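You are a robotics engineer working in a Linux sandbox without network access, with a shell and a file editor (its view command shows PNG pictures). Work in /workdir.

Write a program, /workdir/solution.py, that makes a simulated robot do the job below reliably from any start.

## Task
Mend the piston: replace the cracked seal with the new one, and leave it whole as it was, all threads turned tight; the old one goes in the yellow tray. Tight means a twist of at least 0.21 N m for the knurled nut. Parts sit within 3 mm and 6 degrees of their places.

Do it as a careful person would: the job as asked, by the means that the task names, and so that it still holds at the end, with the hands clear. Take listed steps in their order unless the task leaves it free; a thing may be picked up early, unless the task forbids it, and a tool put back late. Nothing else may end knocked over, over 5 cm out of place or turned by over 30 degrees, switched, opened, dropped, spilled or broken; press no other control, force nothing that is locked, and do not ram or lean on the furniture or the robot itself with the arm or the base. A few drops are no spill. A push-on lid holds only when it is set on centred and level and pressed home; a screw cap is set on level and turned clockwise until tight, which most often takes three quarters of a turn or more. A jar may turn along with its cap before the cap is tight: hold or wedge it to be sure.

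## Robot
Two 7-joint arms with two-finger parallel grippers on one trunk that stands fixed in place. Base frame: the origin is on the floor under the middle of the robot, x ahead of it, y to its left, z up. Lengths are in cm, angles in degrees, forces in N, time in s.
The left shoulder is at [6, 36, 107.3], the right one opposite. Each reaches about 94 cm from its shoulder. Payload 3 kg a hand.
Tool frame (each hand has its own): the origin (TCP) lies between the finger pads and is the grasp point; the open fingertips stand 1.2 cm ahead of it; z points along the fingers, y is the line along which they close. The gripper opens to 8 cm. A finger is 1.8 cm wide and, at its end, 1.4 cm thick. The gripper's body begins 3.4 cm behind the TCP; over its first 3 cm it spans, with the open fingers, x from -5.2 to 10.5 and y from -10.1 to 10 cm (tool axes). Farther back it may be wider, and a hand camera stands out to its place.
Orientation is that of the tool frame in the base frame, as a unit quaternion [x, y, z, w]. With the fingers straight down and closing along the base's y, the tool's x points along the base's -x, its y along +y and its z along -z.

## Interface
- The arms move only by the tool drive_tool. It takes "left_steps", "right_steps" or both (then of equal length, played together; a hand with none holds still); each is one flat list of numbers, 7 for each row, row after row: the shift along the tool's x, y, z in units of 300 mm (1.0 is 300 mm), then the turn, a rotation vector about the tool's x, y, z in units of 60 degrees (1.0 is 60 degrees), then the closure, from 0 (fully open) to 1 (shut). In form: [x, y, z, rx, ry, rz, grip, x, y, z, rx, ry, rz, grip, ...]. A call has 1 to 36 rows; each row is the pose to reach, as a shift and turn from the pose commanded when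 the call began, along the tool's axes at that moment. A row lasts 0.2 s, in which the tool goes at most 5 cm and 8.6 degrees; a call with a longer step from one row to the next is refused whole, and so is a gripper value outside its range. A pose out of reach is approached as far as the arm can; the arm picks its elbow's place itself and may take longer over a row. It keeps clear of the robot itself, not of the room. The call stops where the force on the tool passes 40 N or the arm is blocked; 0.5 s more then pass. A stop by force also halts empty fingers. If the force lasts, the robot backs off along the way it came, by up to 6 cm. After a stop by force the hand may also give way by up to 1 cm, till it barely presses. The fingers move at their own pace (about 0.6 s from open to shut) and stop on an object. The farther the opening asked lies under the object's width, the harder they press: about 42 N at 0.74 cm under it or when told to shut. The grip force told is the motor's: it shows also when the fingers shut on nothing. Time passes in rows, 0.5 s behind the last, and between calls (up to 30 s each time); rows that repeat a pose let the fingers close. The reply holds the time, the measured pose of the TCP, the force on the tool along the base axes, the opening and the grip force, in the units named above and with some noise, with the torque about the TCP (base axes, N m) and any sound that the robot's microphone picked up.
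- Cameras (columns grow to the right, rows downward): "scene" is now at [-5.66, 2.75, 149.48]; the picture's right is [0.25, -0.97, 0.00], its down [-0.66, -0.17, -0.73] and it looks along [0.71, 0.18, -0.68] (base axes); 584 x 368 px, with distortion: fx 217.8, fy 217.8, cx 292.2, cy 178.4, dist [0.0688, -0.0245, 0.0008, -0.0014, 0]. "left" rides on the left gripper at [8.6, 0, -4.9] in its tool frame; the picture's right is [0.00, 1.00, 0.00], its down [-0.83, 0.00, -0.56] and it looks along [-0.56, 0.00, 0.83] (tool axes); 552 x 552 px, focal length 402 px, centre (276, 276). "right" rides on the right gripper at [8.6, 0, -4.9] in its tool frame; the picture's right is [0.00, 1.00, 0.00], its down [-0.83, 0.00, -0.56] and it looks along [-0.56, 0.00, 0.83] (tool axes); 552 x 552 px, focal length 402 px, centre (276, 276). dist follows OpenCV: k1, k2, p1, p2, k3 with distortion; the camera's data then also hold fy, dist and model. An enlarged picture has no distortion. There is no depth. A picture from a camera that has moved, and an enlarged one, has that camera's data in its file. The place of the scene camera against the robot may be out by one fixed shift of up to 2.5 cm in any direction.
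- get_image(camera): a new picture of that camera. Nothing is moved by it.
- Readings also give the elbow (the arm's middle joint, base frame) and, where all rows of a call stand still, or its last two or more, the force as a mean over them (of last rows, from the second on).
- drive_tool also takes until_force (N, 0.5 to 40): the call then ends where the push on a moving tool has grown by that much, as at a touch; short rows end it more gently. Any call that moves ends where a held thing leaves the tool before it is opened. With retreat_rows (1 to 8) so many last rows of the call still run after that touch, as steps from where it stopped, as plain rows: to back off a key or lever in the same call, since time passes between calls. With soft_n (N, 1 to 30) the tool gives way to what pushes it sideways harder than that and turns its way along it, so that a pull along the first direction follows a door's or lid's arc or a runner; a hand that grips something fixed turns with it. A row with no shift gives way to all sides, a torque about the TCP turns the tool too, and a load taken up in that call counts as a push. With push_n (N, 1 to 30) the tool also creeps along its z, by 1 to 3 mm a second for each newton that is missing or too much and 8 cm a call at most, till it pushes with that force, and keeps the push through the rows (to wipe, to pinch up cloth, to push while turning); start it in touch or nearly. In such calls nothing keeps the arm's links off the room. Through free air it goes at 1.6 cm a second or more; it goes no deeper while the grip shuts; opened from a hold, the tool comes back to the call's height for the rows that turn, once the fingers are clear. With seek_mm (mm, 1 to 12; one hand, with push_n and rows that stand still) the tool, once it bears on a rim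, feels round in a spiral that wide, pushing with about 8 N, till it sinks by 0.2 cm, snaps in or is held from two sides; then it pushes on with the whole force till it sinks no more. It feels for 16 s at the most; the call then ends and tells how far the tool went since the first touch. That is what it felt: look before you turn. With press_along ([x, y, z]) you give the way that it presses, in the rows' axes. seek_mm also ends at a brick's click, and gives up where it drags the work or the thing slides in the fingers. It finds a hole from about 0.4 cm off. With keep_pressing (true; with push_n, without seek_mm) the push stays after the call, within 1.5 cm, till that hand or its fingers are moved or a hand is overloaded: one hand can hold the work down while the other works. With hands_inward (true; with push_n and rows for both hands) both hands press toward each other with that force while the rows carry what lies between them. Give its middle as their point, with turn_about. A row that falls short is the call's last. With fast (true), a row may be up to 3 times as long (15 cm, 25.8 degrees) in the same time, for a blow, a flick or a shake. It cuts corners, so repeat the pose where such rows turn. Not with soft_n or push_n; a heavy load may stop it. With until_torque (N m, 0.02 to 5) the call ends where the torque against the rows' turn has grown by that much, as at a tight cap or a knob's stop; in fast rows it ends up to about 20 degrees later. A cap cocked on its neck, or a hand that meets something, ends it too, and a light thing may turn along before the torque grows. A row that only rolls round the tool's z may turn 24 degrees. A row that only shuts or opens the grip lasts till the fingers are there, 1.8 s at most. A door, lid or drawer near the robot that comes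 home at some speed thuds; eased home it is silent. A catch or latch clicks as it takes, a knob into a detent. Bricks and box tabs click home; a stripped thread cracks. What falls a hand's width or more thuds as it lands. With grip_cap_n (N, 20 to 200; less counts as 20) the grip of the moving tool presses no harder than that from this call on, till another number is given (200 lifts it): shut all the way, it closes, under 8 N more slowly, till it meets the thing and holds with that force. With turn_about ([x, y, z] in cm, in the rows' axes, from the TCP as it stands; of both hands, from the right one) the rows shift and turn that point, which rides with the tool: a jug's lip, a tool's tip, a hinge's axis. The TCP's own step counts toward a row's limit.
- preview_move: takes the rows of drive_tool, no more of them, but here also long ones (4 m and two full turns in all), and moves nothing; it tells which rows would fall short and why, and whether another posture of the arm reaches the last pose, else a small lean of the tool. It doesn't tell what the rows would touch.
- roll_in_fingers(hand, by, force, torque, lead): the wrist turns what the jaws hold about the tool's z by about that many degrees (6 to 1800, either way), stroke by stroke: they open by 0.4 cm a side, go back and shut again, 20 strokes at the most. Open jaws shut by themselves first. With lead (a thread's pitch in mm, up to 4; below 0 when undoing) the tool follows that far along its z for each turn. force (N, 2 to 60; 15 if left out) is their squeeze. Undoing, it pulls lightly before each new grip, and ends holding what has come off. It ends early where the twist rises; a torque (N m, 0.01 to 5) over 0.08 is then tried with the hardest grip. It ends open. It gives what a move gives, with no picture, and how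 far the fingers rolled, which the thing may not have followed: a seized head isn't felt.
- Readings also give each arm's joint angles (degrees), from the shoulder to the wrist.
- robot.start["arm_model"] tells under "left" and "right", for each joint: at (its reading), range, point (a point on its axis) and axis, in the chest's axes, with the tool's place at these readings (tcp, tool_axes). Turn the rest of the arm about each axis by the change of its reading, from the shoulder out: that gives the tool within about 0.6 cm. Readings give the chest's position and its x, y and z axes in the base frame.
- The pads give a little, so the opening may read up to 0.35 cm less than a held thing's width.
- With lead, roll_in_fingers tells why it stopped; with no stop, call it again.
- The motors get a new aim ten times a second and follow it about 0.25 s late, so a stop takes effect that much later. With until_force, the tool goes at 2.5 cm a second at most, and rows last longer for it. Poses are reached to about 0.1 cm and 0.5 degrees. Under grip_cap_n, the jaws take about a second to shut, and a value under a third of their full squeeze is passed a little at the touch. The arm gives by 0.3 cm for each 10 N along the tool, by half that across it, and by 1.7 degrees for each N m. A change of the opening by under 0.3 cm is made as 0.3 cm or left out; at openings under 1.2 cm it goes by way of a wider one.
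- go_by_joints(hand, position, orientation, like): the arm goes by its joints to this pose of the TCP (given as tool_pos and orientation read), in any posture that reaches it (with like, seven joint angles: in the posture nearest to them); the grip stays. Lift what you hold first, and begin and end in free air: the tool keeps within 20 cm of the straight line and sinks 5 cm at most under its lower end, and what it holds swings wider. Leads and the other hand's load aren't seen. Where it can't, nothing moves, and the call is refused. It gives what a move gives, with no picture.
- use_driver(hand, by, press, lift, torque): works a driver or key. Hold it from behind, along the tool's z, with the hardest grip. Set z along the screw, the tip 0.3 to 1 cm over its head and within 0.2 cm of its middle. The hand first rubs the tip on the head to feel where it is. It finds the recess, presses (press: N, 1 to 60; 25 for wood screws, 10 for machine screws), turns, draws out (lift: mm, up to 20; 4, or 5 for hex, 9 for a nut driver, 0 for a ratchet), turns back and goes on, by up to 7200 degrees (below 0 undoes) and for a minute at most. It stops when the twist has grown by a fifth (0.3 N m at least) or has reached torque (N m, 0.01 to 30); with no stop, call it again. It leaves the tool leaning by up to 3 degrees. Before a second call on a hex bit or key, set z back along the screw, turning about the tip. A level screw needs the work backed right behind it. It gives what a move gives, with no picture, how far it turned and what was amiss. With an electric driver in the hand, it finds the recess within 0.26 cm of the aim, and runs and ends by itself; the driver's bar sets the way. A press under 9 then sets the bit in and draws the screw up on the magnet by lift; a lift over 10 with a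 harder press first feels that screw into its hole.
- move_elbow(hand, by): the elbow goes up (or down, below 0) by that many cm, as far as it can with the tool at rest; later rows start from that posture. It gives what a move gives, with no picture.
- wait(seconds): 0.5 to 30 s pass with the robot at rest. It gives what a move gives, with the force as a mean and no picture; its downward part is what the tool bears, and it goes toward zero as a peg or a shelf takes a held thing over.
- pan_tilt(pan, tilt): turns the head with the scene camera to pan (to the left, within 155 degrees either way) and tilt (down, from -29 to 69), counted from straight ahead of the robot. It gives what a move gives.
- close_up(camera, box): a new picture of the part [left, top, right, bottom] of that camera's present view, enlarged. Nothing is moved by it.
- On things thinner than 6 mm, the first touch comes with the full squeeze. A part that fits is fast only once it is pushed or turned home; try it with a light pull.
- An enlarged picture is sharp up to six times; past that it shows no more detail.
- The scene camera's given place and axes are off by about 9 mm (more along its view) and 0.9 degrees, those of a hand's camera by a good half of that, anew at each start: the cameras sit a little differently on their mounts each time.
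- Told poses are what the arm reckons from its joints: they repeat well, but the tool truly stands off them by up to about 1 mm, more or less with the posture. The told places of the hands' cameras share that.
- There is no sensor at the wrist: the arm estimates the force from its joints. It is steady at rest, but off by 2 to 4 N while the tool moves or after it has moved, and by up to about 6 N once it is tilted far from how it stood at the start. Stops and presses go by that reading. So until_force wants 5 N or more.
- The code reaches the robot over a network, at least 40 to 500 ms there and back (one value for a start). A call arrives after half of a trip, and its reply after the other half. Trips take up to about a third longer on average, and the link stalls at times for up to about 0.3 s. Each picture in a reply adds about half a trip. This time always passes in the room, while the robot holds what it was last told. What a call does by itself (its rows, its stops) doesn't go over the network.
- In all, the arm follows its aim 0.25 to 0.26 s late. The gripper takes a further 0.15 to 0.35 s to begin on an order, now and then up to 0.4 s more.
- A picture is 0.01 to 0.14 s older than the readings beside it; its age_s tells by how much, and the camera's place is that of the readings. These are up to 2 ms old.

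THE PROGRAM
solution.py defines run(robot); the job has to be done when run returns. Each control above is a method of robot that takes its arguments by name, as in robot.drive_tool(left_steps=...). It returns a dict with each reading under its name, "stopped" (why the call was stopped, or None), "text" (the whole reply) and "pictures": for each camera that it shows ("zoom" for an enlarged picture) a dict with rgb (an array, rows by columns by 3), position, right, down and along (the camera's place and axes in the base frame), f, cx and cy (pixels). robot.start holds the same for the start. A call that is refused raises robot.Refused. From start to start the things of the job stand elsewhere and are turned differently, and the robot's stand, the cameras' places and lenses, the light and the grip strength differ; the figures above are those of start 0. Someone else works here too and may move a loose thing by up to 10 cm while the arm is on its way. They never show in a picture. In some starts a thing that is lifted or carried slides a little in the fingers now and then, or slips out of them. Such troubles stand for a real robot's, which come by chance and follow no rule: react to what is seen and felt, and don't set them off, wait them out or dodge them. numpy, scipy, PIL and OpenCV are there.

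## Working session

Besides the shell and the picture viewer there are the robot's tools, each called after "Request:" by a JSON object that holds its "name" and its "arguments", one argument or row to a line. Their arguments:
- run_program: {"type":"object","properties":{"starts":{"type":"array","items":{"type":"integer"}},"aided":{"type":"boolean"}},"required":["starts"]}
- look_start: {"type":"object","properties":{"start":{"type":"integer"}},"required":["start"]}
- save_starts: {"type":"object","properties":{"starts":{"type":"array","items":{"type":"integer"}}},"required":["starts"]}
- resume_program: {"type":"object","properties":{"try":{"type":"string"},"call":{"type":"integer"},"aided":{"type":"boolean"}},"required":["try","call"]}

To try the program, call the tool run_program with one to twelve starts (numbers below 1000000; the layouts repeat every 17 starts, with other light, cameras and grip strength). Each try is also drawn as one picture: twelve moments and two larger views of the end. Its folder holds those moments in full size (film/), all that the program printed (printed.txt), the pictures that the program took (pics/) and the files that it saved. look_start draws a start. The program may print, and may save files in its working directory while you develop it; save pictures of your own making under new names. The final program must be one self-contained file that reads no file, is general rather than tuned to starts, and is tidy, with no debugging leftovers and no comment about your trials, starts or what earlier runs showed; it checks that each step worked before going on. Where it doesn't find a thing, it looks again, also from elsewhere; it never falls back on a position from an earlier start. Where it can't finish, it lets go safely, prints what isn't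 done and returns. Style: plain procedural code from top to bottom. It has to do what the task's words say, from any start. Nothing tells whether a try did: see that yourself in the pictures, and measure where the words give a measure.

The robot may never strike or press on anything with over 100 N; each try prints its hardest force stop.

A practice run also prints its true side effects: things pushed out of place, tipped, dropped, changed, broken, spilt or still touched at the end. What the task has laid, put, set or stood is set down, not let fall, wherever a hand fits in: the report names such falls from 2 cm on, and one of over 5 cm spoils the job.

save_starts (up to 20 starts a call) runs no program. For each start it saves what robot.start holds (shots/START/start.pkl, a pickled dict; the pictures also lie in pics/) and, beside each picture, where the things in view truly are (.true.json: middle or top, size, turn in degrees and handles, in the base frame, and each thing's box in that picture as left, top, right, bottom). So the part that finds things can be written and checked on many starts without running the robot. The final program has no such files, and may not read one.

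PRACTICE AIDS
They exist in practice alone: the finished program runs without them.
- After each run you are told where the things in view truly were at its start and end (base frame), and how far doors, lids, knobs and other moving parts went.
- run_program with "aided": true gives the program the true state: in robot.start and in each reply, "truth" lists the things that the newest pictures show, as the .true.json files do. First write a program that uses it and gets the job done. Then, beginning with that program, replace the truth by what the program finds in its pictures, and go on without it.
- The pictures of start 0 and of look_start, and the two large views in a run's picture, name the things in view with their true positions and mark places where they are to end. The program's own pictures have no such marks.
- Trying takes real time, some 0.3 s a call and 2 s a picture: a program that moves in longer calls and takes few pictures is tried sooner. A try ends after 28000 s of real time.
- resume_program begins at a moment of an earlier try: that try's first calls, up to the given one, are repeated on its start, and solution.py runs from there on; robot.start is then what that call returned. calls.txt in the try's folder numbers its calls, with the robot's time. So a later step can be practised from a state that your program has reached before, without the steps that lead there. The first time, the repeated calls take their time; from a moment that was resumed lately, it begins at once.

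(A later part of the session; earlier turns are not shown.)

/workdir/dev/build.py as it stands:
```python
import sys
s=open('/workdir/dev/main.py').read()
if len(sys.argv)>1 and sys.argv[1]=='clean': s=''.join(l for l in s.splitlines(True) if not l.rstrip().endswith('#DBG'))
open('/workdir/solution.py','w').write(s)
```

Request:
{"name": "run_program", "arguments": {
  "starts": [163,164,165,166,167,168,169,170,171,173,175,178],
  "aided": true
}}

```text
start 163: the program ran to its end; ended at 589 s after 414 calls; force stops 0; side effects: none; picture: runs/038_start163/film.png
truly, at the start (base frame, cm): new seal middle [59.0, -19.4, 74.5], turned 169.0 degrees; brass crown disc middle [70.0, -21.5, 83.1], turned -90.0 degrees; knurled nut middle [70.0, -21.5, 84.4], turned -90.0 degrees; cracked seal middle [70.0, -21.5, 82.1], turned -90.0 degrees; tray top [72.5, -32.3, 74.4], turned -87.0 degrees; brass pommel middle [57.8, 2.0, 74.9], turned -90.0 degrees; walnut tamper grip middle [64.0, 4.0, 75.8], turned -90.0 degrees; blue levelling collar middle [71.8, 3.0, 74.5], turned -90.0 degrees
truly, at the end (base frame, cm): new seal middle [70.0, -21.5, 82.1], turned 165.0 degrees; brass crown disc middle [70.0, -21.5, 83.1], turned -124.0 degrees; knurled nut middle [70.0, -21.5, 84.4], turned -116.0 degrees; cracked seal middle [72.6, -32.2, 74.9], turned -91.0 degrees; tray top [72.7, -32.3, 74.4], turned -87.0 degrees; yellow tray middle [72.7, -32.3, 75.1], turned -87.0 degrees; brass pommel middle [57.8, 2.0, 74.9], turned -90.0 degrees; walnut tamper grip middle [64.0, 4.0, 75.8], turned -90.0 degrees; blue levelling collar middle [71.8, 3.0, 74.5], turned -90.0 degrees; leaflet middle [98.2, -18.8, 87.3], turned -89.0 degrees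; tamping disc middle [80.5, 3.3, 77.7], turned -90.0 degrees
Done: the piston has its new seal and is tight; the old seal is in the tray.

start 164: the program ran to its end; ended at 574 s after 389 calls; force stops 0; side effects: none; picture: runs/038_start164/film.png
truly, at the start (base frame, cm): new seal middle [68.7, -5.0, 74.5], turned -156.0 degrees; brass crown disc middle [70.0, -21.5, 83.1], turned -90.0 degrees; knurled nut middle [70.0, -21.5, 84.4], turned -90.0 degrees; cracked seal middle [70.0, -21.5, 82.1], turned -90.0 degrees; tray top [60.7, -33.4, 74.4], turned -84.0 degrees; walnut tamper grip middle [64.0, 4.0, 75.8], turned -90.0 degrees; brass pommel middle [57.8, 2.0, 74.9], turned -90.0 degrees; blue levelling collar middle [71.8, 3.0, 74.5], turned -90.0 degrees; yellow tray middle [60.7, -33.4, 75.1], turned -84.0 degrees; tamping disc middle [80.5, 3.3, 77.7], turned -90.0 degrees; red towel middle [71.3, 33.3, 76.2], its own corners [[65.7, 32.7, 74.3], [72.6, 22.7, 75.3], [76.1, 26.5, 74.3], [69.2, 44.8, 74.3]], 22% lying open
truly, at the end (base frame, cm): new seal middle [70.0, -21.5, 82.1], turned -153.0 degrees; brass crown disc middle [70.0, -21.5, 83.1], turned -137.0 degrees; knurled nut middle [70.0, -21.5, 84.4], turned -106.0 degrees; cracked seal middle [60.6, -33.7, 74.9], turned -30.0 degrees; tray top [60.5, -33.3, 74.4], turned -85.0 degrees; yellow tray middle [60.5, -33.3, 75.1], turned -85.0 degrees; leaflet middle [90.4, -25.9, 87.3], turned -108.0 degrees; brass pommel middle [57.8, 2.0, 74.9], turned -90.0 degrees; walnut tamper grip middle [64.0, 4.0, 75.8], turned -90.0 degrees; blue levelling collar middle [71.8, 3.0, 74.5], turned -90.0 degrees; tamping disc middle [80.5, 3.3, 77.7], turned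 -90.0 degrees
Done: the piston has its new seal and is tight; the old seal is in the tray.

start 165: the program ran to its end; ended at 557 s after 370 calls; force stops 0; side effects: none; picture: runs/038_start165/film.png
truly, at the start (base frame, cm): new seal middle [64.0, 20.6, 74.5], turned -50.0 degrees; brass crown disc middle [68.2, 30.7, 83.1], turned -45.0 degrees; knurled nut middle [68.2, 30.7, 84.4], turned -45.0 degrees; cracked seal middle [68.2, 30.7, 82.1], turned -45.0 degrees; tray top [81.0, 16.0, 74.4], turned -45.0 degrees; walnut tamper grip middle [46.0, 44.5, 75.8], turned -45.0 degrees; brass pommel middle [43.0, 38.7, 74.9], turned -45.0 degrees; blue levelling collar middle [52.2, 49.3, 74.5], turned -45.0 degrees; tamping disc middle [58.1, 55.7, 77.7], turned -45.0 degrees; leaflet middle [86.0, 52.1, 87.3], turned -41.0 degrees
truly, at the end (base frame, cm): new seal middle [68.3, 30.7, 82.1], turned -48.0 degrees; brass crown disc middle [68.2, 30.7, 83.1], turned -84.0 degrees; knurled nut middle [68.2, 30.7, 84.4], turned -94.0 degrees; cracked seal middle [81.2, 15.6, 74.9], turned -65.0 degrees; tray top [80.9, 15.9, 74.4], turned -45.0 degrees; door middle [40.4, -47.5, 99.9], turned to 0.0 degrees (shut 0.0, open 100.0); walnut tamper grip middle [46.0, 44.5, 75.8], turned -45.0 degrees; brass pommel middle [43.0, 38.7, 74.9], turned -45.0 degrees; blue levelling collar middle [52.2, 49.3, 74.5], turned -45.0 degrees; tamping disc middle [58.1, 55.7, 77.7], turned -45.0 degrees; yellow tray middle [80.9, 15.9, 75.1], turned -45.0 degrees; leaflet middle [86.0, 52.1, 87.3], turned -41.0 degrees
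truly, parts that move: door turns from 0 (shut) to 100 (open) degrees: 0 at the start, 0 to 0 on the way, 0 at the end
Done: the piston has its new seal and is tight; the old seal is in the tray.

start 166: the program ran to its end; ended at 667 s after 401 calls; force stops 0; side effects: none; picture: runs/038_start166/film.png
truly, at the start (base frame, cm): new seal middle [77.1, 33.1, 74.5], turned 149.0 degrees; brass crown disc middle [75.3, 23.7, 83.1], turned -45.0 degrees; knurled nut middle [75.3, 23.7, 84.4], turned -45.0 degrees; cracked seal middle [75.3, 23.7, 82.1], turned -45.0 degrees; tray top [78.1, 9.1, 74.4], turned -44.0 degrees; walnut tamper grip middle [53.0, 37.5, 75.8], turned -45.0 degrees; brass pommel middle [50.1, 31.7, 74.9], turned -45.0 degrees; blue levelling collar middle [59.3, 42.3, 74.5], turned -45.0 degrees; tamping disc middle [65.2, 48.6, 77.7], turned -45.0 degrees; red towel middle [37.5, 63.4, 76.2], its own corners [[34.0, 59.0, 74.3], [45.9, 56.8, 75.3], [45.7, 61.9, 74.3], [27.9, 70.1, 74.3]], 22% lying open; yellow tray middle [78.1, 9.1, 75.1], turned -44.0 degrees
truly, at the end (base frame, cm): new seal middle [75.3, 23.7, 82.1], turned 149.0 degrees; brass crown disc middle [75.4, 23.7, 83.1], turned -77.0 degrees; knurled nut middle [75.3, 23.7, 84.4], turned -85.0 degrees; cracked seal middle [78.0, 8.9, 74.9], turned -45.0 degrees; tray top [78.1, 9.1, 74.4], turned -44.0 degrees; walnut tamper grip middle [53.0, 37.5, 75.8], turned -45.0 degrees; brass pommel middle [50.1, 31.7, 74.9], turned -45.0 degrees; door middle [47.5, -54.6, 99.9], turned to 0.0 degrees (shut 0.0, open 100.0); blue levelling collar middle [59.3, 42.3, 74.5], turned -45.0 degrees; yellow tray middle [78.1, 9.1, 75.1], turned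 -44.0 degrees; tamping disc middle [65.2, 48.6, 77.7], turned -45.0 degrees; leaflet middle [93.7, 37.1, 87.3], turned -45.0 degrees
truly, parts that move: door turns from 0 (shut) to 100 (open) degrees: 0 at the start, 0 to 0 on the way, 0 at the end
Done: the piston has its new seal and is tight; the old seal is in the tray.

start 167: the program ran to its end; ended at 587 s after 338 calls; force stops 0; side effects: none; picture: runs/038_start167/film.png
truly, at the start (base frame, cm): new seal middle [66.1, 22.7, 74.5], turned 161.0 degrees; brass crown disc middle [75.3, 23.7, 83.1], turned -45.0 degrees; knurled nut middle [75.3, 23.7, 84.4], turned -45.0 degrees; cracked seal middle [75.3, 23.7, 82.1], turned -45.0 degrees; tray top [84.1, 14.2, 74.4], turned 31.0 degrees; brass pommel middle [50.1, 31.7, 74.9], turned -45.0 degrees; walnut tamper grip middle [53.0, 37.5, 75.8], turned -45.0 degrees; blue levelling collar middle [59.3, 42.3, 74.5], turned -45.0 degrees; yellow tray middle [84.1, 14.2, 75.1], turned 31.0 degrees; tamping disc middle [65.2, 48.6, 77.7], turned -45.0 degrees
truly, at the end (base frame, cm): new seal middle [75.3, 23.7, 82.1], turned 160.0 degrees; brass crown disc middle [75.3, 23.7, 83.1], turned -142.0 degrees; knurled nut middle [75.3, 23.7, 84.4], turned -52.0 degrees; cracked seal middle [85.8, 11.7, 74.9], turned -46.0 degrees; tray top [84.2, 13.8, 74.4], turned 30.0 degrees; walnut tamper grip middle [53.0, 37.5, 75.8], turned -45.0 degrees; brass pommel middle [50.1, 31.7, 74.9], turned -45.0 degrees; door middle [47.5, -54.6, 99.9], turned to 0.0 degrees (shut 0.0, open 100.0); blue levelling collar middle [59.3, 42.3, 74.5], turned -45.0 degrees; tamping disc middle [65.2, 48.6, 77.7], turned -45.0 degrees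; yellow tray middle [84.2, 13.8, 75.1], turned 30.0 degrees; leaflet middle [96.7, 37.9, 87.3], turned -32.0 degrees
truly, parts that move: door turns from 0 (shut) to 100 (open) degrees: 0 at the start, 0 to 0 on the way, 0 at the end
Done: the piston has its new seal and is tight; the old seal is in the tray.

start 168: the program ran to its end; ended at 646 s after 444 calls; force stops 0; side effects: none; picture: runs/038_start168/film.png
truly, at the start (base frame, cm): new seal middle [67.9, 20.1, 74.5], turned 132.0 degrees; brass crown disc middle [75.3, 23.7, 83.1], turned -45.0 degrees; knurled nut middle [75.3, 23.7, 84.4], turned -45.0 degrees; cracked seal middle [75.3, 23.7, 82.1], turned -45.0 degrees; tray top [84.0, 6.3, 74.4], turned -59.0 degrees; walnut tamper grip middle [53.0, 37.5, 75.8], turned -45.0 degrees; brass pommel middle [50.1, 31.7, 74.9], turned -45.0 degrees; blue levelling collar middle [59.3, 42.3, 74.5], turned -45.0 degrees; red towel middle [37.5, 63.4, 76.2], its own corners [[34.0, 59.0, 74.3], [45.9, 56.8, 75.3], [45.7, 62.0, 74.3], [27.9, 70.1, 74.3]], 22% lying open; tamping disc middle [65.2, 48.6, 77.7], turned -45.0 degrees
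truly, at the end (base frame, cm): new seal middle [75.3, 23.7, 82.1], turned 137.0 degrees; brass crown disc middle [75.3, 23.6, 83.1], turned -32.0 degrees; knurled nut middle [75.3, 23.7, 84.4], turned -55.0 degrees; cracked seal middle [84.3, 6.2, 74.9], turned -57.0 degrees; tray top [84.0, 6.2, 74.4], turned -60.0 degrees; walnut tamper grip middle [53.0, 37.5, 75.8], turned -45.0 degrees; brass pommel middle [50.1, 31.7, 74.9], turned -45.0 degrees; door middle [47.5, -54.6, 99.9], turned to 0.0 degrees (shut 0.0, open 100.0); blue levelling collar middle [59.3, 42.3, 74.5], turned -45.0 degrees; tamping disc middle [65.2, 48.6, 77.7], turned -45.0 degrees; yellow tray middle [84.0, 6.2, 75.1], turned -60.0 degrees; leaflet middle [100.0, 39.2, 87.3], turned -34.0 degrees
truly, parts that move: door turns from 0 (shut) to 100 (open) degrees: 0 at the start, 0 to 0 on the way, 0 at the end
Done: the piston has its new seal and is tight; the old seal is in the tray.

start 169: the program ran to its end; ended at 510 s after 347 calls; force stops 0; side effects: none; picture: runs/038_start169/film.png
truly, at the start (base frame, cm): new seal middle [63.2, 21.4, 74.5], turned -81.0 degrees; brass crown disc middle [68.2, 30.7, 83.1], turned -45.0 degrees; knurled nut middle [68.2, 30.7, 84.4], turned -45.0 degrees; cracked seal middle [68.2, 30.7, 82.1], turned -45.0 degrees; tray top [78.1, 14.6, 74.4], turned -47.0 degrees; brass pommel middle [43.0, 38.7, 74.9], turned -45.0 degrees; walnut tamper grip middle [46.0, 44.5, 75.8], turned -45.0 degrees; blue levelling collar middle [52.2, 49.3, 74.5], turned -45.0 degrees; yellow tray middle [78.1, 14.6, 75.1], turned -47.0 degrees; tamping disc middle [58.1, 55.7, 77.7], turned -45.0 degrees
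truly, at the end (base frame, cm): new seal middle [68.3, 30.7, 82.1], turned -81.0 degrees; brass crown disc middle [68.3, 30.7, 83.1], turned -97.0 degrees; knurled nut middle [68.2, 30.7, 84.4], turned -128.0 degrees; cracked seal middle [78.3, 14.6, 74.9], turned -45.0 degrees; tray top [78.2, 14.7, 74.4], turned -48.0 degrees; door middle [40.4, -47.5, 99.9], turned to 0.0 degrees (shut 0.0, open 100.0); walnut tamper grip middle [46.0, 44.5, 75.8], turned -45.0 degrees; brass pommel middle [43.0, 38.7, 74.9], turned -45.0 degrees; blue levelling collar middle [52.2, 49.3, 74.5], turned -45.0 degrees; tamping disc middle [58.1, 55.7, 77.7], turned -45.0 degrees; yellow tray middle [78.2, 14.7, 75.1], turned -48.0 degrees; leaflet middle [89.5, 41.4, 87.3], turned -40.0 degrees
truly, parts that move: door turns from 0 (shut) to 100 (open) degrees: 0 at the start, 0 to 0 on the way, 0 at the end
Done: the piston has its new seal and is tight; the old seal is in the tray.

start 170: the program ran to its end; ended at 526 s after 325 calls; force stops 0; side effects: none; picture: runs/038_start170/film.png
truly, at the start (base frame, cm): new seal middle [64.6, 20.1, 74.5], turned -66.0 degrees; brass crown disc middle [68.2, 30.8, 83.1], turned -45.0 degrees; knurled nut middle [68.2, 30.8, 84.4], turned -45.0 degrees; cracked seal middle [68.2, 30.8, 82.1], turned -45.0 degrees; tray top [76.7, 15.4, 74.4], turned -37.0 degrees; walnut tamper grip middle [46.0, 44.5, 75.8], turned -45.0 degrees; blue levelling collar middle [52.2, 49.4, 74.5], turned -45.0 degrees; tamping disc middle [58.1, 55.7, 77.7], turned -45.0 degrees; brass pommel middle [43.0, 38.7, 74.9], turned -45.0 degrees; red towel middle [30.5, 70.4, 76.2], its own corners [[26.9, 66.0, 74.3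], [38.8, 63.9, 75.3], [38.6, 69.0, 74.3], [20.8, 77.1, 74.3]], 22% lying open
truly, at the end (base frame, cm): new seal middle [68.2, 30.8, 82.1], turned -65.0 degrees; brass crown disc middle [68.3, 30.8, 83.1], turned -92.0 degrees; knurled nut middle [68.2, 30.8, 84.4], turned -79.0 degrees; cracked seal middle [76.8, 15.5, 74.9], turned -44.0 degrees; tray top [76.8, 15.6, 74.4], turned -37.0 degrees; door middle [40.4, -47.5, 99.9], turned to 0.0 degrees (shut 0.0, open 100.0); walnut tamper grip middle [46.0, 44.5, 75.8], turned -45.0 degrees; brass pommel middle [43.0, 38.7, 74.9], turned -45.0 degrees; blue levelling collar middle [52.2, 49.4, 74.5], turned -45.0 degrees; leaflet middle [85.6, 38.5, 87.3], turned -46.0 degrees; tamping disc middle [58.1, 55.7, 77.7], turned -45.0 degrees; yellow tray middle [76.8, 15.6, 75.1], turned -37.0 degrees
truly, parts that move: door turns from 0 (shut) to 100 (open) degrees: 0 at the start, 0 to 0 on the way, 0 at the end
Done: the piston has its new seal and is tight; the old seal is in the tray.

start 171: the program ran to its end; ended at 942 s after 546 calls; force stops 0; side effects: none; picture: runs/038_start171/film.png
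truly, at the start (base frame, cm): new seal middle [69.1, -13.8, 74.5], turned 26.0 degrees; brass crown disc middle [70.0, -26.5, 83.1], turned -90.0 degrees; knurled nut middle [70.0, -26.5, 84.4], turned -90.0 degrees; cracked seal middle [70.0, -26.5, 82.1], turned -90.0 degrees; tray top [76.0, -36.9, 74.4], turned -77.0 degrees; walnut tamper grip middle [64.0, -1.0, 75.8], turned -90.0 degrees; brass pommel middle [57.8, -3.0, 74.9], turned -90.0 degrees; blue levelling collar middle [71.8, -2.0, 74.5], turned -90.0 degrees; tamping disc middle [80.5, -1.7, 77.7], turned -90.0 degrees; red towel middle [71.3, 28.3, 76.2], its own corners [[65.7, 27.7, 74.3], [72.6, 17.7, 75.3], [76.1, 21.5, 74.3], [69.2, 39.8, 74.3]], 22% lying open
truly, at the end (base frame, cm): new seal middle [70.0, -26.5, 82.1], turned 15.0 degrees; brass crown disc middle [70.0, -26.4, 83.1], turned -67.0 degrees; knurled nut middle [70.0, -26.5, 84.4], turned 72.0 degrees; cracked seal middle [75.9, -37.0, 74.9], turned -90.0 degrees; tray top [76.0, -37.0, 74.4], turned -77.0 degrees; yellow tray middle [76.0, -37.0, 75.1], turned -77.0 degrees; brass pommel middle [57.8, -3.0, 74.9], turned -90.0 degrees; walnut tamper grip middle [64.0, -1.0, 75.8], turned -90.0 degrees; blue levelling collar middle [71.8, -2.0, 74.5], turned -90.0 degrees; leaflet middle [96.1, -32.2, 87.3], turned -86.0 degrees; tamping disc middle [80.5, -1.7, 77.7], turned -90.0 degrees
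Done: the piston has its new seal and is tight; the old seal is in the tray.

start 173: the program ran to its end; ended at 571 s after 343 calls; force stops 0; side effects: none; picture: runs/038_start173/film.png
truly, at the start (base frame, cm): new seal middle [63.5, -15.9, 74.5], turned 161.0 degrees; brass crown disc middle [70.0, -21.5, 83.1], turned -90.0 degrees; knurled nut middle [70.0, -21.5, 84.4], turned -90.0 degrees; cracked seal middle [70.0, -21.5, 82.1], turned -90.0 degrees; tray top [61.7, -30.4, 74.4], turned -118.0 degrees; walnut tamper grip middle [64.0, 4.0, 75.8], turned -90.0 degrees; brass pommel middle [57.8, 2.0, 74.9], turned -90.0 degrees; blue levelling collar middle [71.8, 3.0, 74.5], turned -90.0 degrees; yellow tray middle [61.7, -30.4, 75.1], turned -118.0 degrees; tamping disc middle [80.5, 3.3, 77.7], turned -90.0 degrees
truly, at the end (base frame, cm): new seal middle [70.0, -21.5, 82.1], turned 161.0 degrees; brass crown disc middle [70.0, -21.5, 83.1], turned 118.0 degrees; knurled nut middle [70.0, -21.5, 84.4], turned -120.0 degrees; cracked seal middle [61.6, -30.3, 74.9], turned -91.0 degrees; tray top [61.5, -30.2, 74.4], turned -118.0 degrees; yellow tray middle [61.5, -30.2, 75.1], turned -118.0 degrees; brass pommel middle [57.8, 2.0, 74.9], turned -90.0 degrees; walnut tamper grip middle [64.0, 4.0, 75.8], turned -90.0 degrees; blue levelling collar middle [71.8, 3.0, 74.5], turned -90.0 degrees; leaflet middle [95.9, -24.7, 87.3], turned -110.0 degrees; tamping disc middle [80.5, 3.3, 77.7], turned -90.0 degrees
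Done: the piston has its new seal and is tight; the old seal is in the tray.

start 175: the program ran to its end; ended at 642 s after 356 calls; force stops 0; side effects: none; picture: runs/038_start175/film.png
truly, at the start (base frame, cm): new seal middle [62.7, -14.7, 74.5], turned 67.0 degrees; brass crown disc middle [70.0, -21.5, 83.1], turned -90.0 degrees; knurled nut middle [70.0, -21.5, 84.4], turned -90.0 degrees; cracked seal middle [70.0, -21.5, 82.1], turned -90.0 degrees; tray top [70.8, -32.2, 74.4], turned -87.0 degrees; brass pommel middle [57.8, 2.0, 74.9], turned -90.0 degrees; walnut tamper grip middle [64.0, 4.0, 75.8], turned -90.0 degrees; yellow tray middle [70.8, -32.2, 75.1], turned -87.0 degrees
truly, at the end (base frame, cm): new seal middle [70.0, -21.5, 82.1], turned 65.0 degrees; brass crown disc middle [70.1, -21.5, 83.1], turned -95.0 degrees; knurled nut middle [70.0, -21.5, 84.4], turned -176.0 degrees; cracked seal middle [70.8, -32.3, 74.9], turned -90.0 degrees; tray top [70.9, -32.2, 74.4], turned -87.0 degrees; yellow tray middle [70.9, -32.2, 75.1], turned -87.0 degrees; leaflet middle [90.8, -22.6, 87.3], turned -86.0 degrees; brass pommel middle [57.8, 2.0, 74.9], turned -90.0 degrees; walnut tamper grip middle [64.0, 4.0, 75.8], turned -90.0 degrees; blue levelling collar middle [71.8, 3.0, 74.5], turned -90.0 degrees; tamping disc middle [80.5, 3.3, 77.7], turned -90.0 degrees
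Done: the piston has its new seal and is tight; the old seal is in the tray.

start 178: the program ran to its end; ended at 545 s after 345 calls; force stops 0; side effects: none; picture: runs/038_start178/film.png
truly, at the start (base frame, cm): new seal middle [69.2, -11.6, 74.5], turned 179.0 degrees; brass crown disc middle [70.0, -21.5, 83.1], turned -90.0 degrees; knurled nut middle [70.0, -21.5, 84.4], turned -90.0 degrees; cracked seal middle [70.0, -21.5, 82.1], turned -90.0 degrees; tray top [76.7, -36.9, 74.4], turned -113.0 degrees; walnut tamper grip middle [64.0, 4.0, 75.8], turned -90.0 degrees; blue levelling collar middle [71.8, 3.0, 74.5], turned -90.0 degrees; brass pommel middle [57.8, 2.0, 74.9], turned -90.0 degrees; tamping disc middle [80.5, 3.3, 77.7], turned -90.0 degrees; yellow tray middle [76.7, -36.9, 75.1], turned -113.0 degrees; red towel middle [71.3, 33.3, 76.2], its own corners [[65.7, 32.7, 74.3], [72.6, 22.7, 75.3], [76.1, 26.5, 74.3], [69.2, 44.8, 74.3]], 22% lying open
truly, at the end (base frame, cm): new seal middle [70.0, -21.5, 82.1], turned 179.0 degrees; brass crown disc middle [70.0, -21.5, 83.1], turned -124.0 degrees; knurled nut middle [70.0, -21.5, 84.4], turned -91.0 degrees; cracked seal middle [76.8, -37.1, 74.9], turned -89.0 degrees; tray top [76.7, -36.9, 74.4], turned -113.0 degrees; yellow tray middle [76.7, -36.9, 75.1], turned -113.0 degrees; brass pommel middle [57.8, 2.0, 74.9], turned -90.0 degrees; walnut tamper grip middle [64.0, 4.0, 75.8], turned -90.0 degrees; blue levelling collar middle [71.8, 3.0, 74.5], turned -90.0 degrees; tamping disc middle [80.5, 3.3, 77.7], turned -90.0 degrees
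Done: the piston has its new seal and is tight; the old seal is in the tray.
```

```bash
cd /workdir && for s in 163 164 165 166 167 168 169 170 171 173 175 178; do echo -n "$s: surveys $(grep -c ' survey ' runs/038_start$s/out.txt) notheld[$(grep 'NOT HELD' runs/038_start$s/out.txt | awk '{printf "%s ", $4}')] sought $(grep -c ' sought ' runs/038_start$s/out.txt) tighten $(awk '$2=="tighten"{printf "%s ", $3}' runs/038_start$s/out.txt)"; echo; done; awk '/== take off the nut/{f=1} f' runs/038_start171/out.txt | grep -v -E " screw | unscrew |gripped nut|squared|  @|spot " | grep -v -E "fit [0-9]+ nut \[ 70" | cut -c1-175 | tail -n +12 | head -100
```

```text
163: surveys 3 notheld[nut ] sought 0 tighten 0.53 
164: surveys 3 notheld[old ] sought 0 tighten 0.55 
165: surveys 1 notheld[] sought 0 tighten 0.5 
166: surveys 1 notheld[] sought 0 tighten 0.03 0.5 
167: surveys 1 notheld[] sought 1 tighten 0.46 
168: surveys 3 notheld[old ] sought 0 tighten 0.4 
169: surveys 1 notheld[] sought 0 tighten 0.43 
170: surveys 1 notheld[] sought 0 tighten 0.44 
171: surveys 7 notheld[nut new crown nut ] sought 0 tighten 0.46 
173: surveys 1 notheld[] sought 0 tighten 0.43 
175: surveys 1 notheld[] sought 0 tighten 0.4 
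178: surveys 1 notheld[] sought 0 tighten 0.46 
 229.6   fit 14 crown disc [ 59.41 -27.79  74.82] off [0.01 0.08 0.31] lean 0.572 q 0.541 {'bra': ([59.5, -27.9, 74.5], -73.0, 0)}
 229.6 == lay the old seal in the tray
 246.2 survey [ 69.9  -26.36  81.61] 1806 262 
 246.2 tray [ 75.9  -36.86  74.41] 15 0.868 
 249.1   fit 15 old seal [ 69.96 -26.34  82.14] off [ 0.05  0.02 -0.47] lean 0.301 q 0.547 
 249.1 tray plan [ 75.9  -36.86  74.41] 15 room 1.043 (-40, 0)
 262.6 gripped old seal [ 69.99 -26.36  82.39] 4.29 37.8 {'cra': ([70.0, -26.4, 82.2], -90.0, 0)}
 266.6 drawn off old seal [ 69.91 -26.35  88.16] 3.42 4.3 {'cra': ([69.9, -26.4, 87.8], -90.0, 0)}
 266.6 tray plan [ 75.9  -36.86  74.41] 15 room 1.043 (-40, 0)
 269.5 tray seen [ 75.9  -36.86  74.41] 15 0.925 {'cra': ([75.9, -37.0, 87.8], -90.0, 1)}
 279.9 set down old seal [ 75.92 -36.87  75.59] -0.168 
 283.5 in tray [ 75.9  -36.86  74.41] 0.876 [ 76.15 -36.86  74.91] 0.548 -4.685 {'cra': ([75.9, -37.0, 74.9], -90.0, 0), 'tra': ([76.0, -37.0, 74.4], -77.0, None)}
 283.5 == fit the new seal
 283.5 find new seal [ 68.9  -13.86  74.51] 0.764 
 283.5 plan new seal [ 68.9  -13.86  74.51] [0. 0. 1.] room 2.158 (-70, 0)
 290.7   fit 16 new seal [ 68.99 -13.66  74.69] off [0.09 0.2  0.18] lean 0.155 q 0.532 
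 297.4   fit 17 new seal [ 69.02 -13.63  74.49] off [ 0.03  0.03 -0.2 ] lean 0.418 q 0.594 
 304.7 gripped new seal [ 69.02 -13.56  75.38] 3.6 3.3 {'new': ([69.1, -13.7, 74.5], 26.0, 0)}
 310.3 NOT HELD new seal 3.51 0.0
 327.8 survey [ 69.9  -26.36  81.61] 1833 275 
 327.8 find new seal [ 68.9  -13.86  74.51] 0.793 
 327.8 plan new seal [ 68.9  -13.86  74.51] [0. 0. 1.] room 2.207 (-70, 0)
 335.6   fit 18 new seal [ 68.96 -13.68  74.71] off [0.06 0.19 0.2 ] lean 0.258 q 0.535 
 342.1   fit 19 new seal [ 69.   -13.64  74.49] off [ 0.04  0.04 -0.22] lean 0.463 q 0.591 
 349.9 gripped new seal [ 68.98 -13.6   75.32] 3.6 3.4 {'new': ([69.1, -13.7, 74.5], 14.0, 0)}
 362.0   fit 20 new seal [ 69.87 -26.25  84.12] off [-0.04  0.05 -0.04] lean 0.621 q 0.581 {'new': ([69.9, -26.4, 84.2], 15.0, 0)}
 367.1 slid new seal [ 69.9  -26.35  82.92] -0.056 
 370.9   fit 21 new seal [ 69.9  -26.37  82.14] off [ 0.   -0.01 -0.47] lean 0.146 q 0.52 
 370.9 == refit the crown disc
 370.9 plan crown disc [ 59.41 -27.79  74.82] [0. 0. 1.] room 2.695 (0, 0)
 375.7   fit 22 crown disc [ 59.4  -27.78  74.78] off [-0.01  0.01 -0.03] lean 0.465 q 0.631 
 382.2   fit 23 crown disc [ 59.42 -27.75  74.53] off [ 0.01  0.02 -0.26] lean 0.108 q 0.749 
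 389.5 gripped crown disc [ 59.38 -27.77  75.45] 4.03 32.4 {'bra': ([59.5, -27.8, 74.5], -73.0, 0)}
 395.3 NOT HELD crown disc 3.16 0.1
 411.0 survey [ 69.9  -26.36  81.61] 1773 243 
 411.0 find crown disc [ 59.4  -27.61  74.51] 0.672 
 411.0 plan crown disc [ 59.4  -27.61  74.51] [0. 0. 1.] room 2.424 (10, 0)
 416.3   fit 24 crown disc [ 59.32 -27.68  74.8 ] off [-0.09 -0.07  0.29] lean 0.596 q 0.544 
 422.8   fit 25 crown disc [ 59.35 -27.68  74.56] off [ 0.03  0.   -0.24] lean 0.145 q 0.757 
 430.5 gripped crown disc [ 59.37 -27.68  75.53] 4.03 33.1 {'bra': ([59.4, -27.7, 74.5], -67.0, 0)}
 435.2   fit 26 crown disc [ 69.92 -26.31  87.11] off [-0.01  0.05 -0.08] lean 0.374 q 0.756 {'bra': ([70.0, -26.4, 87.2], -67.0, 0)}
 442.0 slid crown disc [ 69.91 -26.39  84.12] -0.039 
 445.8   fit 27 crown disc [ 69.86 -26.31  83.18] off [-0.05  0.06 -0.43] lean 0.046 q 0.725 
 445.8 == refit and tighten the nut
 445.8 find nut [ 54.15 -21.36  75.01] 0.459 
 445.8 plan nut [ 54.15 -21.36  75.01] [0. 0. 1.] room 1.99 (8, -12)
 452.9   fit 28 nut [ 54.18 -21.41  74.35] off [ 0.02 -0.04 -0.66] lean 179.891 q 0.544 
 460.1   fit 29 nut [ 54.08 -21.42  74.46] off [-0.1  -0.01  0.12] lean 179.083 q 0.598 
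 460.1 plan nut [ 54.08 -21.42  74.46] [ 0.01 -0.01 -1.  ] room 2.33 (58, -44)
 499.6 free True tilt 32.0 for 135.917
 526.3 set down nut [ 63.28 -32.36  76.81] 0.961 
 532.5   fit 30 nut [ 62.48 -33.47  76.11] off [-1.42  1.9   1.11] lean 3.741 q 0.245 
 557.0 survey [ 69.9  -26.36  81.61] 1851 267 
 557.0 find nut [62.4  -1.86 75.01] 0.354 
 557.0 plan nut [62.4  -1.86 75.01] [0. 0. 1.] room 0.314 (32, 0)
 568.0   fit 31 nut [62.49 -1.4  74.57] off [ 0.09  0.47 -0.44] lean 0.296 q 0.249 
 568.0 changes [[75.65486639642603, -36.86325848170705, 75.00812988627524], [68.65486639642603, -13.863258481707053, 75.00812988627524], [62.65486639642603, -31.86325848170705
 568.0 plan nut [ 75.65 -36.86  75.01] [0. 0. 1.] room 0.745 (-40, 0)
 582.9   fit 32 nut [ 75.36 -36.68  75.85] off [-0.29  0.18  0.85] lean 5.346 q 0.037 
 582.9 plan nut [ 68.65 -13.86  75.01] [0. 0. 1.] room 2.0 (51, 0)
 592.6   fit 33 nut [ 68.15 -10.32  73.2 ] off [-0.51  3.54 -1.81] lean 60.375 q 0.215 
 592.6 plan nut [ 62.65 -31.86  75.01] [0. 0. 1.] room 0.367 (5, 0)
 606.2   fit 34 nut [ 63.61 -32.02  75.63] off [ 0.95 -0.16  0.62] lean 89.309 q 0.64 
 606.2 plan nut [ 63.61 -32.02  75.63] [0.74 0.68 0.01] room 1.159 (35, 0)
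 624.1   fit 35 nut [ 63.63 -31.98  75.35] off [ 0.02  0.04 -0.28] lean 90.406 q 0.575 
 624.1 plan nut [ 63.63 -31.98  75.35] [ 0.73  0.68 -0.01] room 1.121 (35, 0)
 648.9 NOT HELD nut 2.03 0.2
 667.0 survey [ 69.9  -26.36  81.61] 1755 261 {'knu': ([61.5, -34.2, 74.8], 97.0, 0)}
 667.0 find nut [ 61.65 -34.11  75.01] 0.551 
 667.0 plan nut [ 61.65 -34.11  75.01] [0. 0. 1.] room 2.117 (3, 0)
 675.2   fit 36 nut [ 61.67 -34.02  74.78] off [ 0.01  0.09 -0.23] lean 0.919 q 0.477 
 689.1   fit 37 nut [ 60.14 -34.47  74.44] off [-1.53 -0.45 -0.34] lean 1.214 q 0.11 {'knu': ([58.2, -25.4, 74.8], 98.0, 0)}
 689.1 changes [[75.40486639642603, -36.61325848170705, 75.00812988627524], [68.65486639642603, -13.863258481707053, 75.00812988627524], [61.15486639642603, -33.86325848170705
 689.1 plan nut [ 75.4  -36.61  75.01] [0. 0. 1.] room 0.818 (-39, 0)
 701.5   fit 38 nut [ 75.35 -36.59  75.09] off [-0.06  0.02  0.08] lean 2.135 q 0.01 
 701.5 plan nut [ 68.65 -13.86  75.01] [0. 0. 1.] room 2.296 (51, 0)
 711.3   fit 39 nut [ 68.14 -10.69  73.74] off [-0.51  3.17 -1.27] lean 62.205 q 0.196 
 711.3 plan nut [ 61.15 -33.86  75.01] [0. 0. 1.] room 2.559 (13, 0)
 723.0   fit 40 nut [ 61.35 -31.65  74.73] off [ 0.2   2.22 -0.28] lean 1.093 q 0.059 
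 746.9 survey [ 73.43 -17.01  81.61] 1803 384 
 746.9 find nut [ 58.15 -25.11  75.01] 0.588 
 746.9 plan nut [ 58.15 -25.11  75.01] [0. 0. 1.] room 2.974 (3, 0)
 755.8   fit 41 nut [ 58.65 -25.11  74.46] off [ 0.5   0.   -0.55] lean 25.245 q 0.464 
 755.8   fit 42 nut [ 58.26 -25.22  74.85] off [ 0.1  -0.11 -0.16] lean 0.833 q 0.429 
 770.8   fit 43 nut [ 58.12 -25.25  74.99] off [-0.14 -0.03  0.14] lean 0.901 q 0.702 
 784.0   fit 44 nut [ 69.9  -26.3   87.58] off [-0.03  0.09 -0.07] lean 0.215 q 0.675 {'knu': ([70.0, -26.5, 87.5], 98.0, 0)}
 789.9 slid nut [ 69.95 -26.45  85.94] -0.143 
 797.2   fit 45 nut [ 69.9  -26.43  85.26] off [ 0.01 -0.1  -0.  ] lean 0.349 q 0.726 {'knu': ([70.0, -26.5, 85.1], 54.0, 0)}
 808.0   fit 46 nut [ 69.9  -26.41  85.21] off [ 0.    0.02 -0.05] lean 0.339 q 0.713 
 816.9   fit 47 nut [ 69.89 -26.39  85.12] off [-0.01  0.02 -0.09] lean 0.239 q 0.704 
 827.6   fit 48 nut [ 69.89 -26.42  85.06] off [ 0.   -0.02 -0.07] lean 0.391 q 0.75 
 836.9   fit 49 nut [ 69.9  -26.41  84.98] off [ 0.01  0.01 -0.08] lean 0.415 q 0.731 
 845.6   fit 50 nut [ 69.89 -26.4   84.92] off [-0.01  0.01 -0.06] lean 0.37 q 0.717 
 856.0   fit 51 nut [ 69.91 -26.4   84.86] off [ 0.02 -0.01 -0.06] lean 0.304 q 0.737 
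 866.4   fit 52 nut [ 69.89 -26.39  84.78] off [-0.02  0.01 -0.08] lean 0.497 q 0.722 
 875.7   fit 53 nut [ 69.88 -26.4   84.72] off [-0.01 -0.01 -0.06] lean 0.494 q 0.733 
 885.4   fit 54 nut [ 69.89 -26.41  84.66] off [ 0.01 -0.   -0.06] lean 0.414 q 0.728 
 895.0   fit 55 nut [ 69.88 -26.39  84.57] off [-0.01  0.01 -0.09] lean 0.429 q 0.72 {'knu': ([70.0, -26.5, 84.4], -127.0, 0)}
 904.6   fit 56 nut [ 69.89 -26.42  84.54] off [ 0.01 -0.02 -0.03] lean 0.555 q 0.717 
 911.5   fit 57 nut [ 69.9  -26.39  84.53] off [ 0.02  0.02 -0.01] lean 0.476 q 0.696 
```

```bash
cd /workdir && grep -B4 -A3 " sought " runs/038_start167/out.txt | cut -c1-200; grep -B3 " tighten 0.03" runs/038_start166/out.txt | cut -c1-150; python dev/build.py clean && cp solution.py dev/final_039.py && md5sum solution.py && awk 'length>100' solution.py | wc -l && grep -c -i -E "dbg|truth|open\(|pickle" solution.py; python -m py_compile solution.py && rm -rf __pycache__
```

```text
 334.5   fit 17 new seal [75.15 23.58 83.99] off [-0.02 -0.04 -0.09] lean 0.409 q 0.541 {'new': ([75.3, 23.6, 84.1], 160.0, 1)}
 340.6     @ [75.29 23.69 83.73] F [-0.6, -2.4, -1.1] Tz 0.22 w 4.28 40.8 ['stopped in row 5 (left hand): the force on the tool changed by as much as was asked'] {'new': ([75.4, 23.7, 82.8], 160.0, 6)
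 340.6 slid new seal [75.29 23.69 83.73] 0.622 
 347.8     @ [75.14 23.64 83.05] F [1.1, -1.3, 0.5] Tz 0.12 w 4.25 41.0 ['the left tool went since the first touch: [-0.11, -0.04, -0.15]', 'stopped in row 3 (left hand): it sank and bears again, or i
 347.8 sought new seal [75.14 23.64 83.05] -0.058 
 349.2 slid new seal [75.14 23.67 83.07] -0.038 {'new': ([75.3, 23.7, 82.1], 160.0, 1)}
 349.2   fit 18 new seal [75.19 23.62 82.02] off [ 0.04 -0.   -0.01] lean 0.705 q 0.507 
 354.3   fit 19 new seal [75.2  23.62 82.11] off [-0.03 -0.02 -0.46] lean 0.212 q 0.551 {'new': ([75.3, 23.7, 82.1], 160.0, 0)}
 539.6     @ [75.31 23.71 85.16] F [1.6, 0.6, 0.0] Tz 0.15 w 2.94 17.9 ['stopped in row 3 (left hand): the torque grew by the amount asked'] {'knu': (
 539.6 screw 10 0.05 56.299 17.9 
 544.3   fit 37 nut [75.37 23.65 84.68] off [-0.   -0.02  0.  ] lean 0.125 q 0.698 
 599.1 tighten 0.03 0.04 [ 0.1  -0.01  0.   -0.14 -0.14 -0.1  -0.08 -0.12 -0.07 -0.03 -0.08 -0.13  0.04 -0.03 -0.01 -0.1  -0.08 -0.1  -0.02  0.03  0.0
8afb9e70b00e9d56c1aedd3359d71200  solution.py
0
0
```

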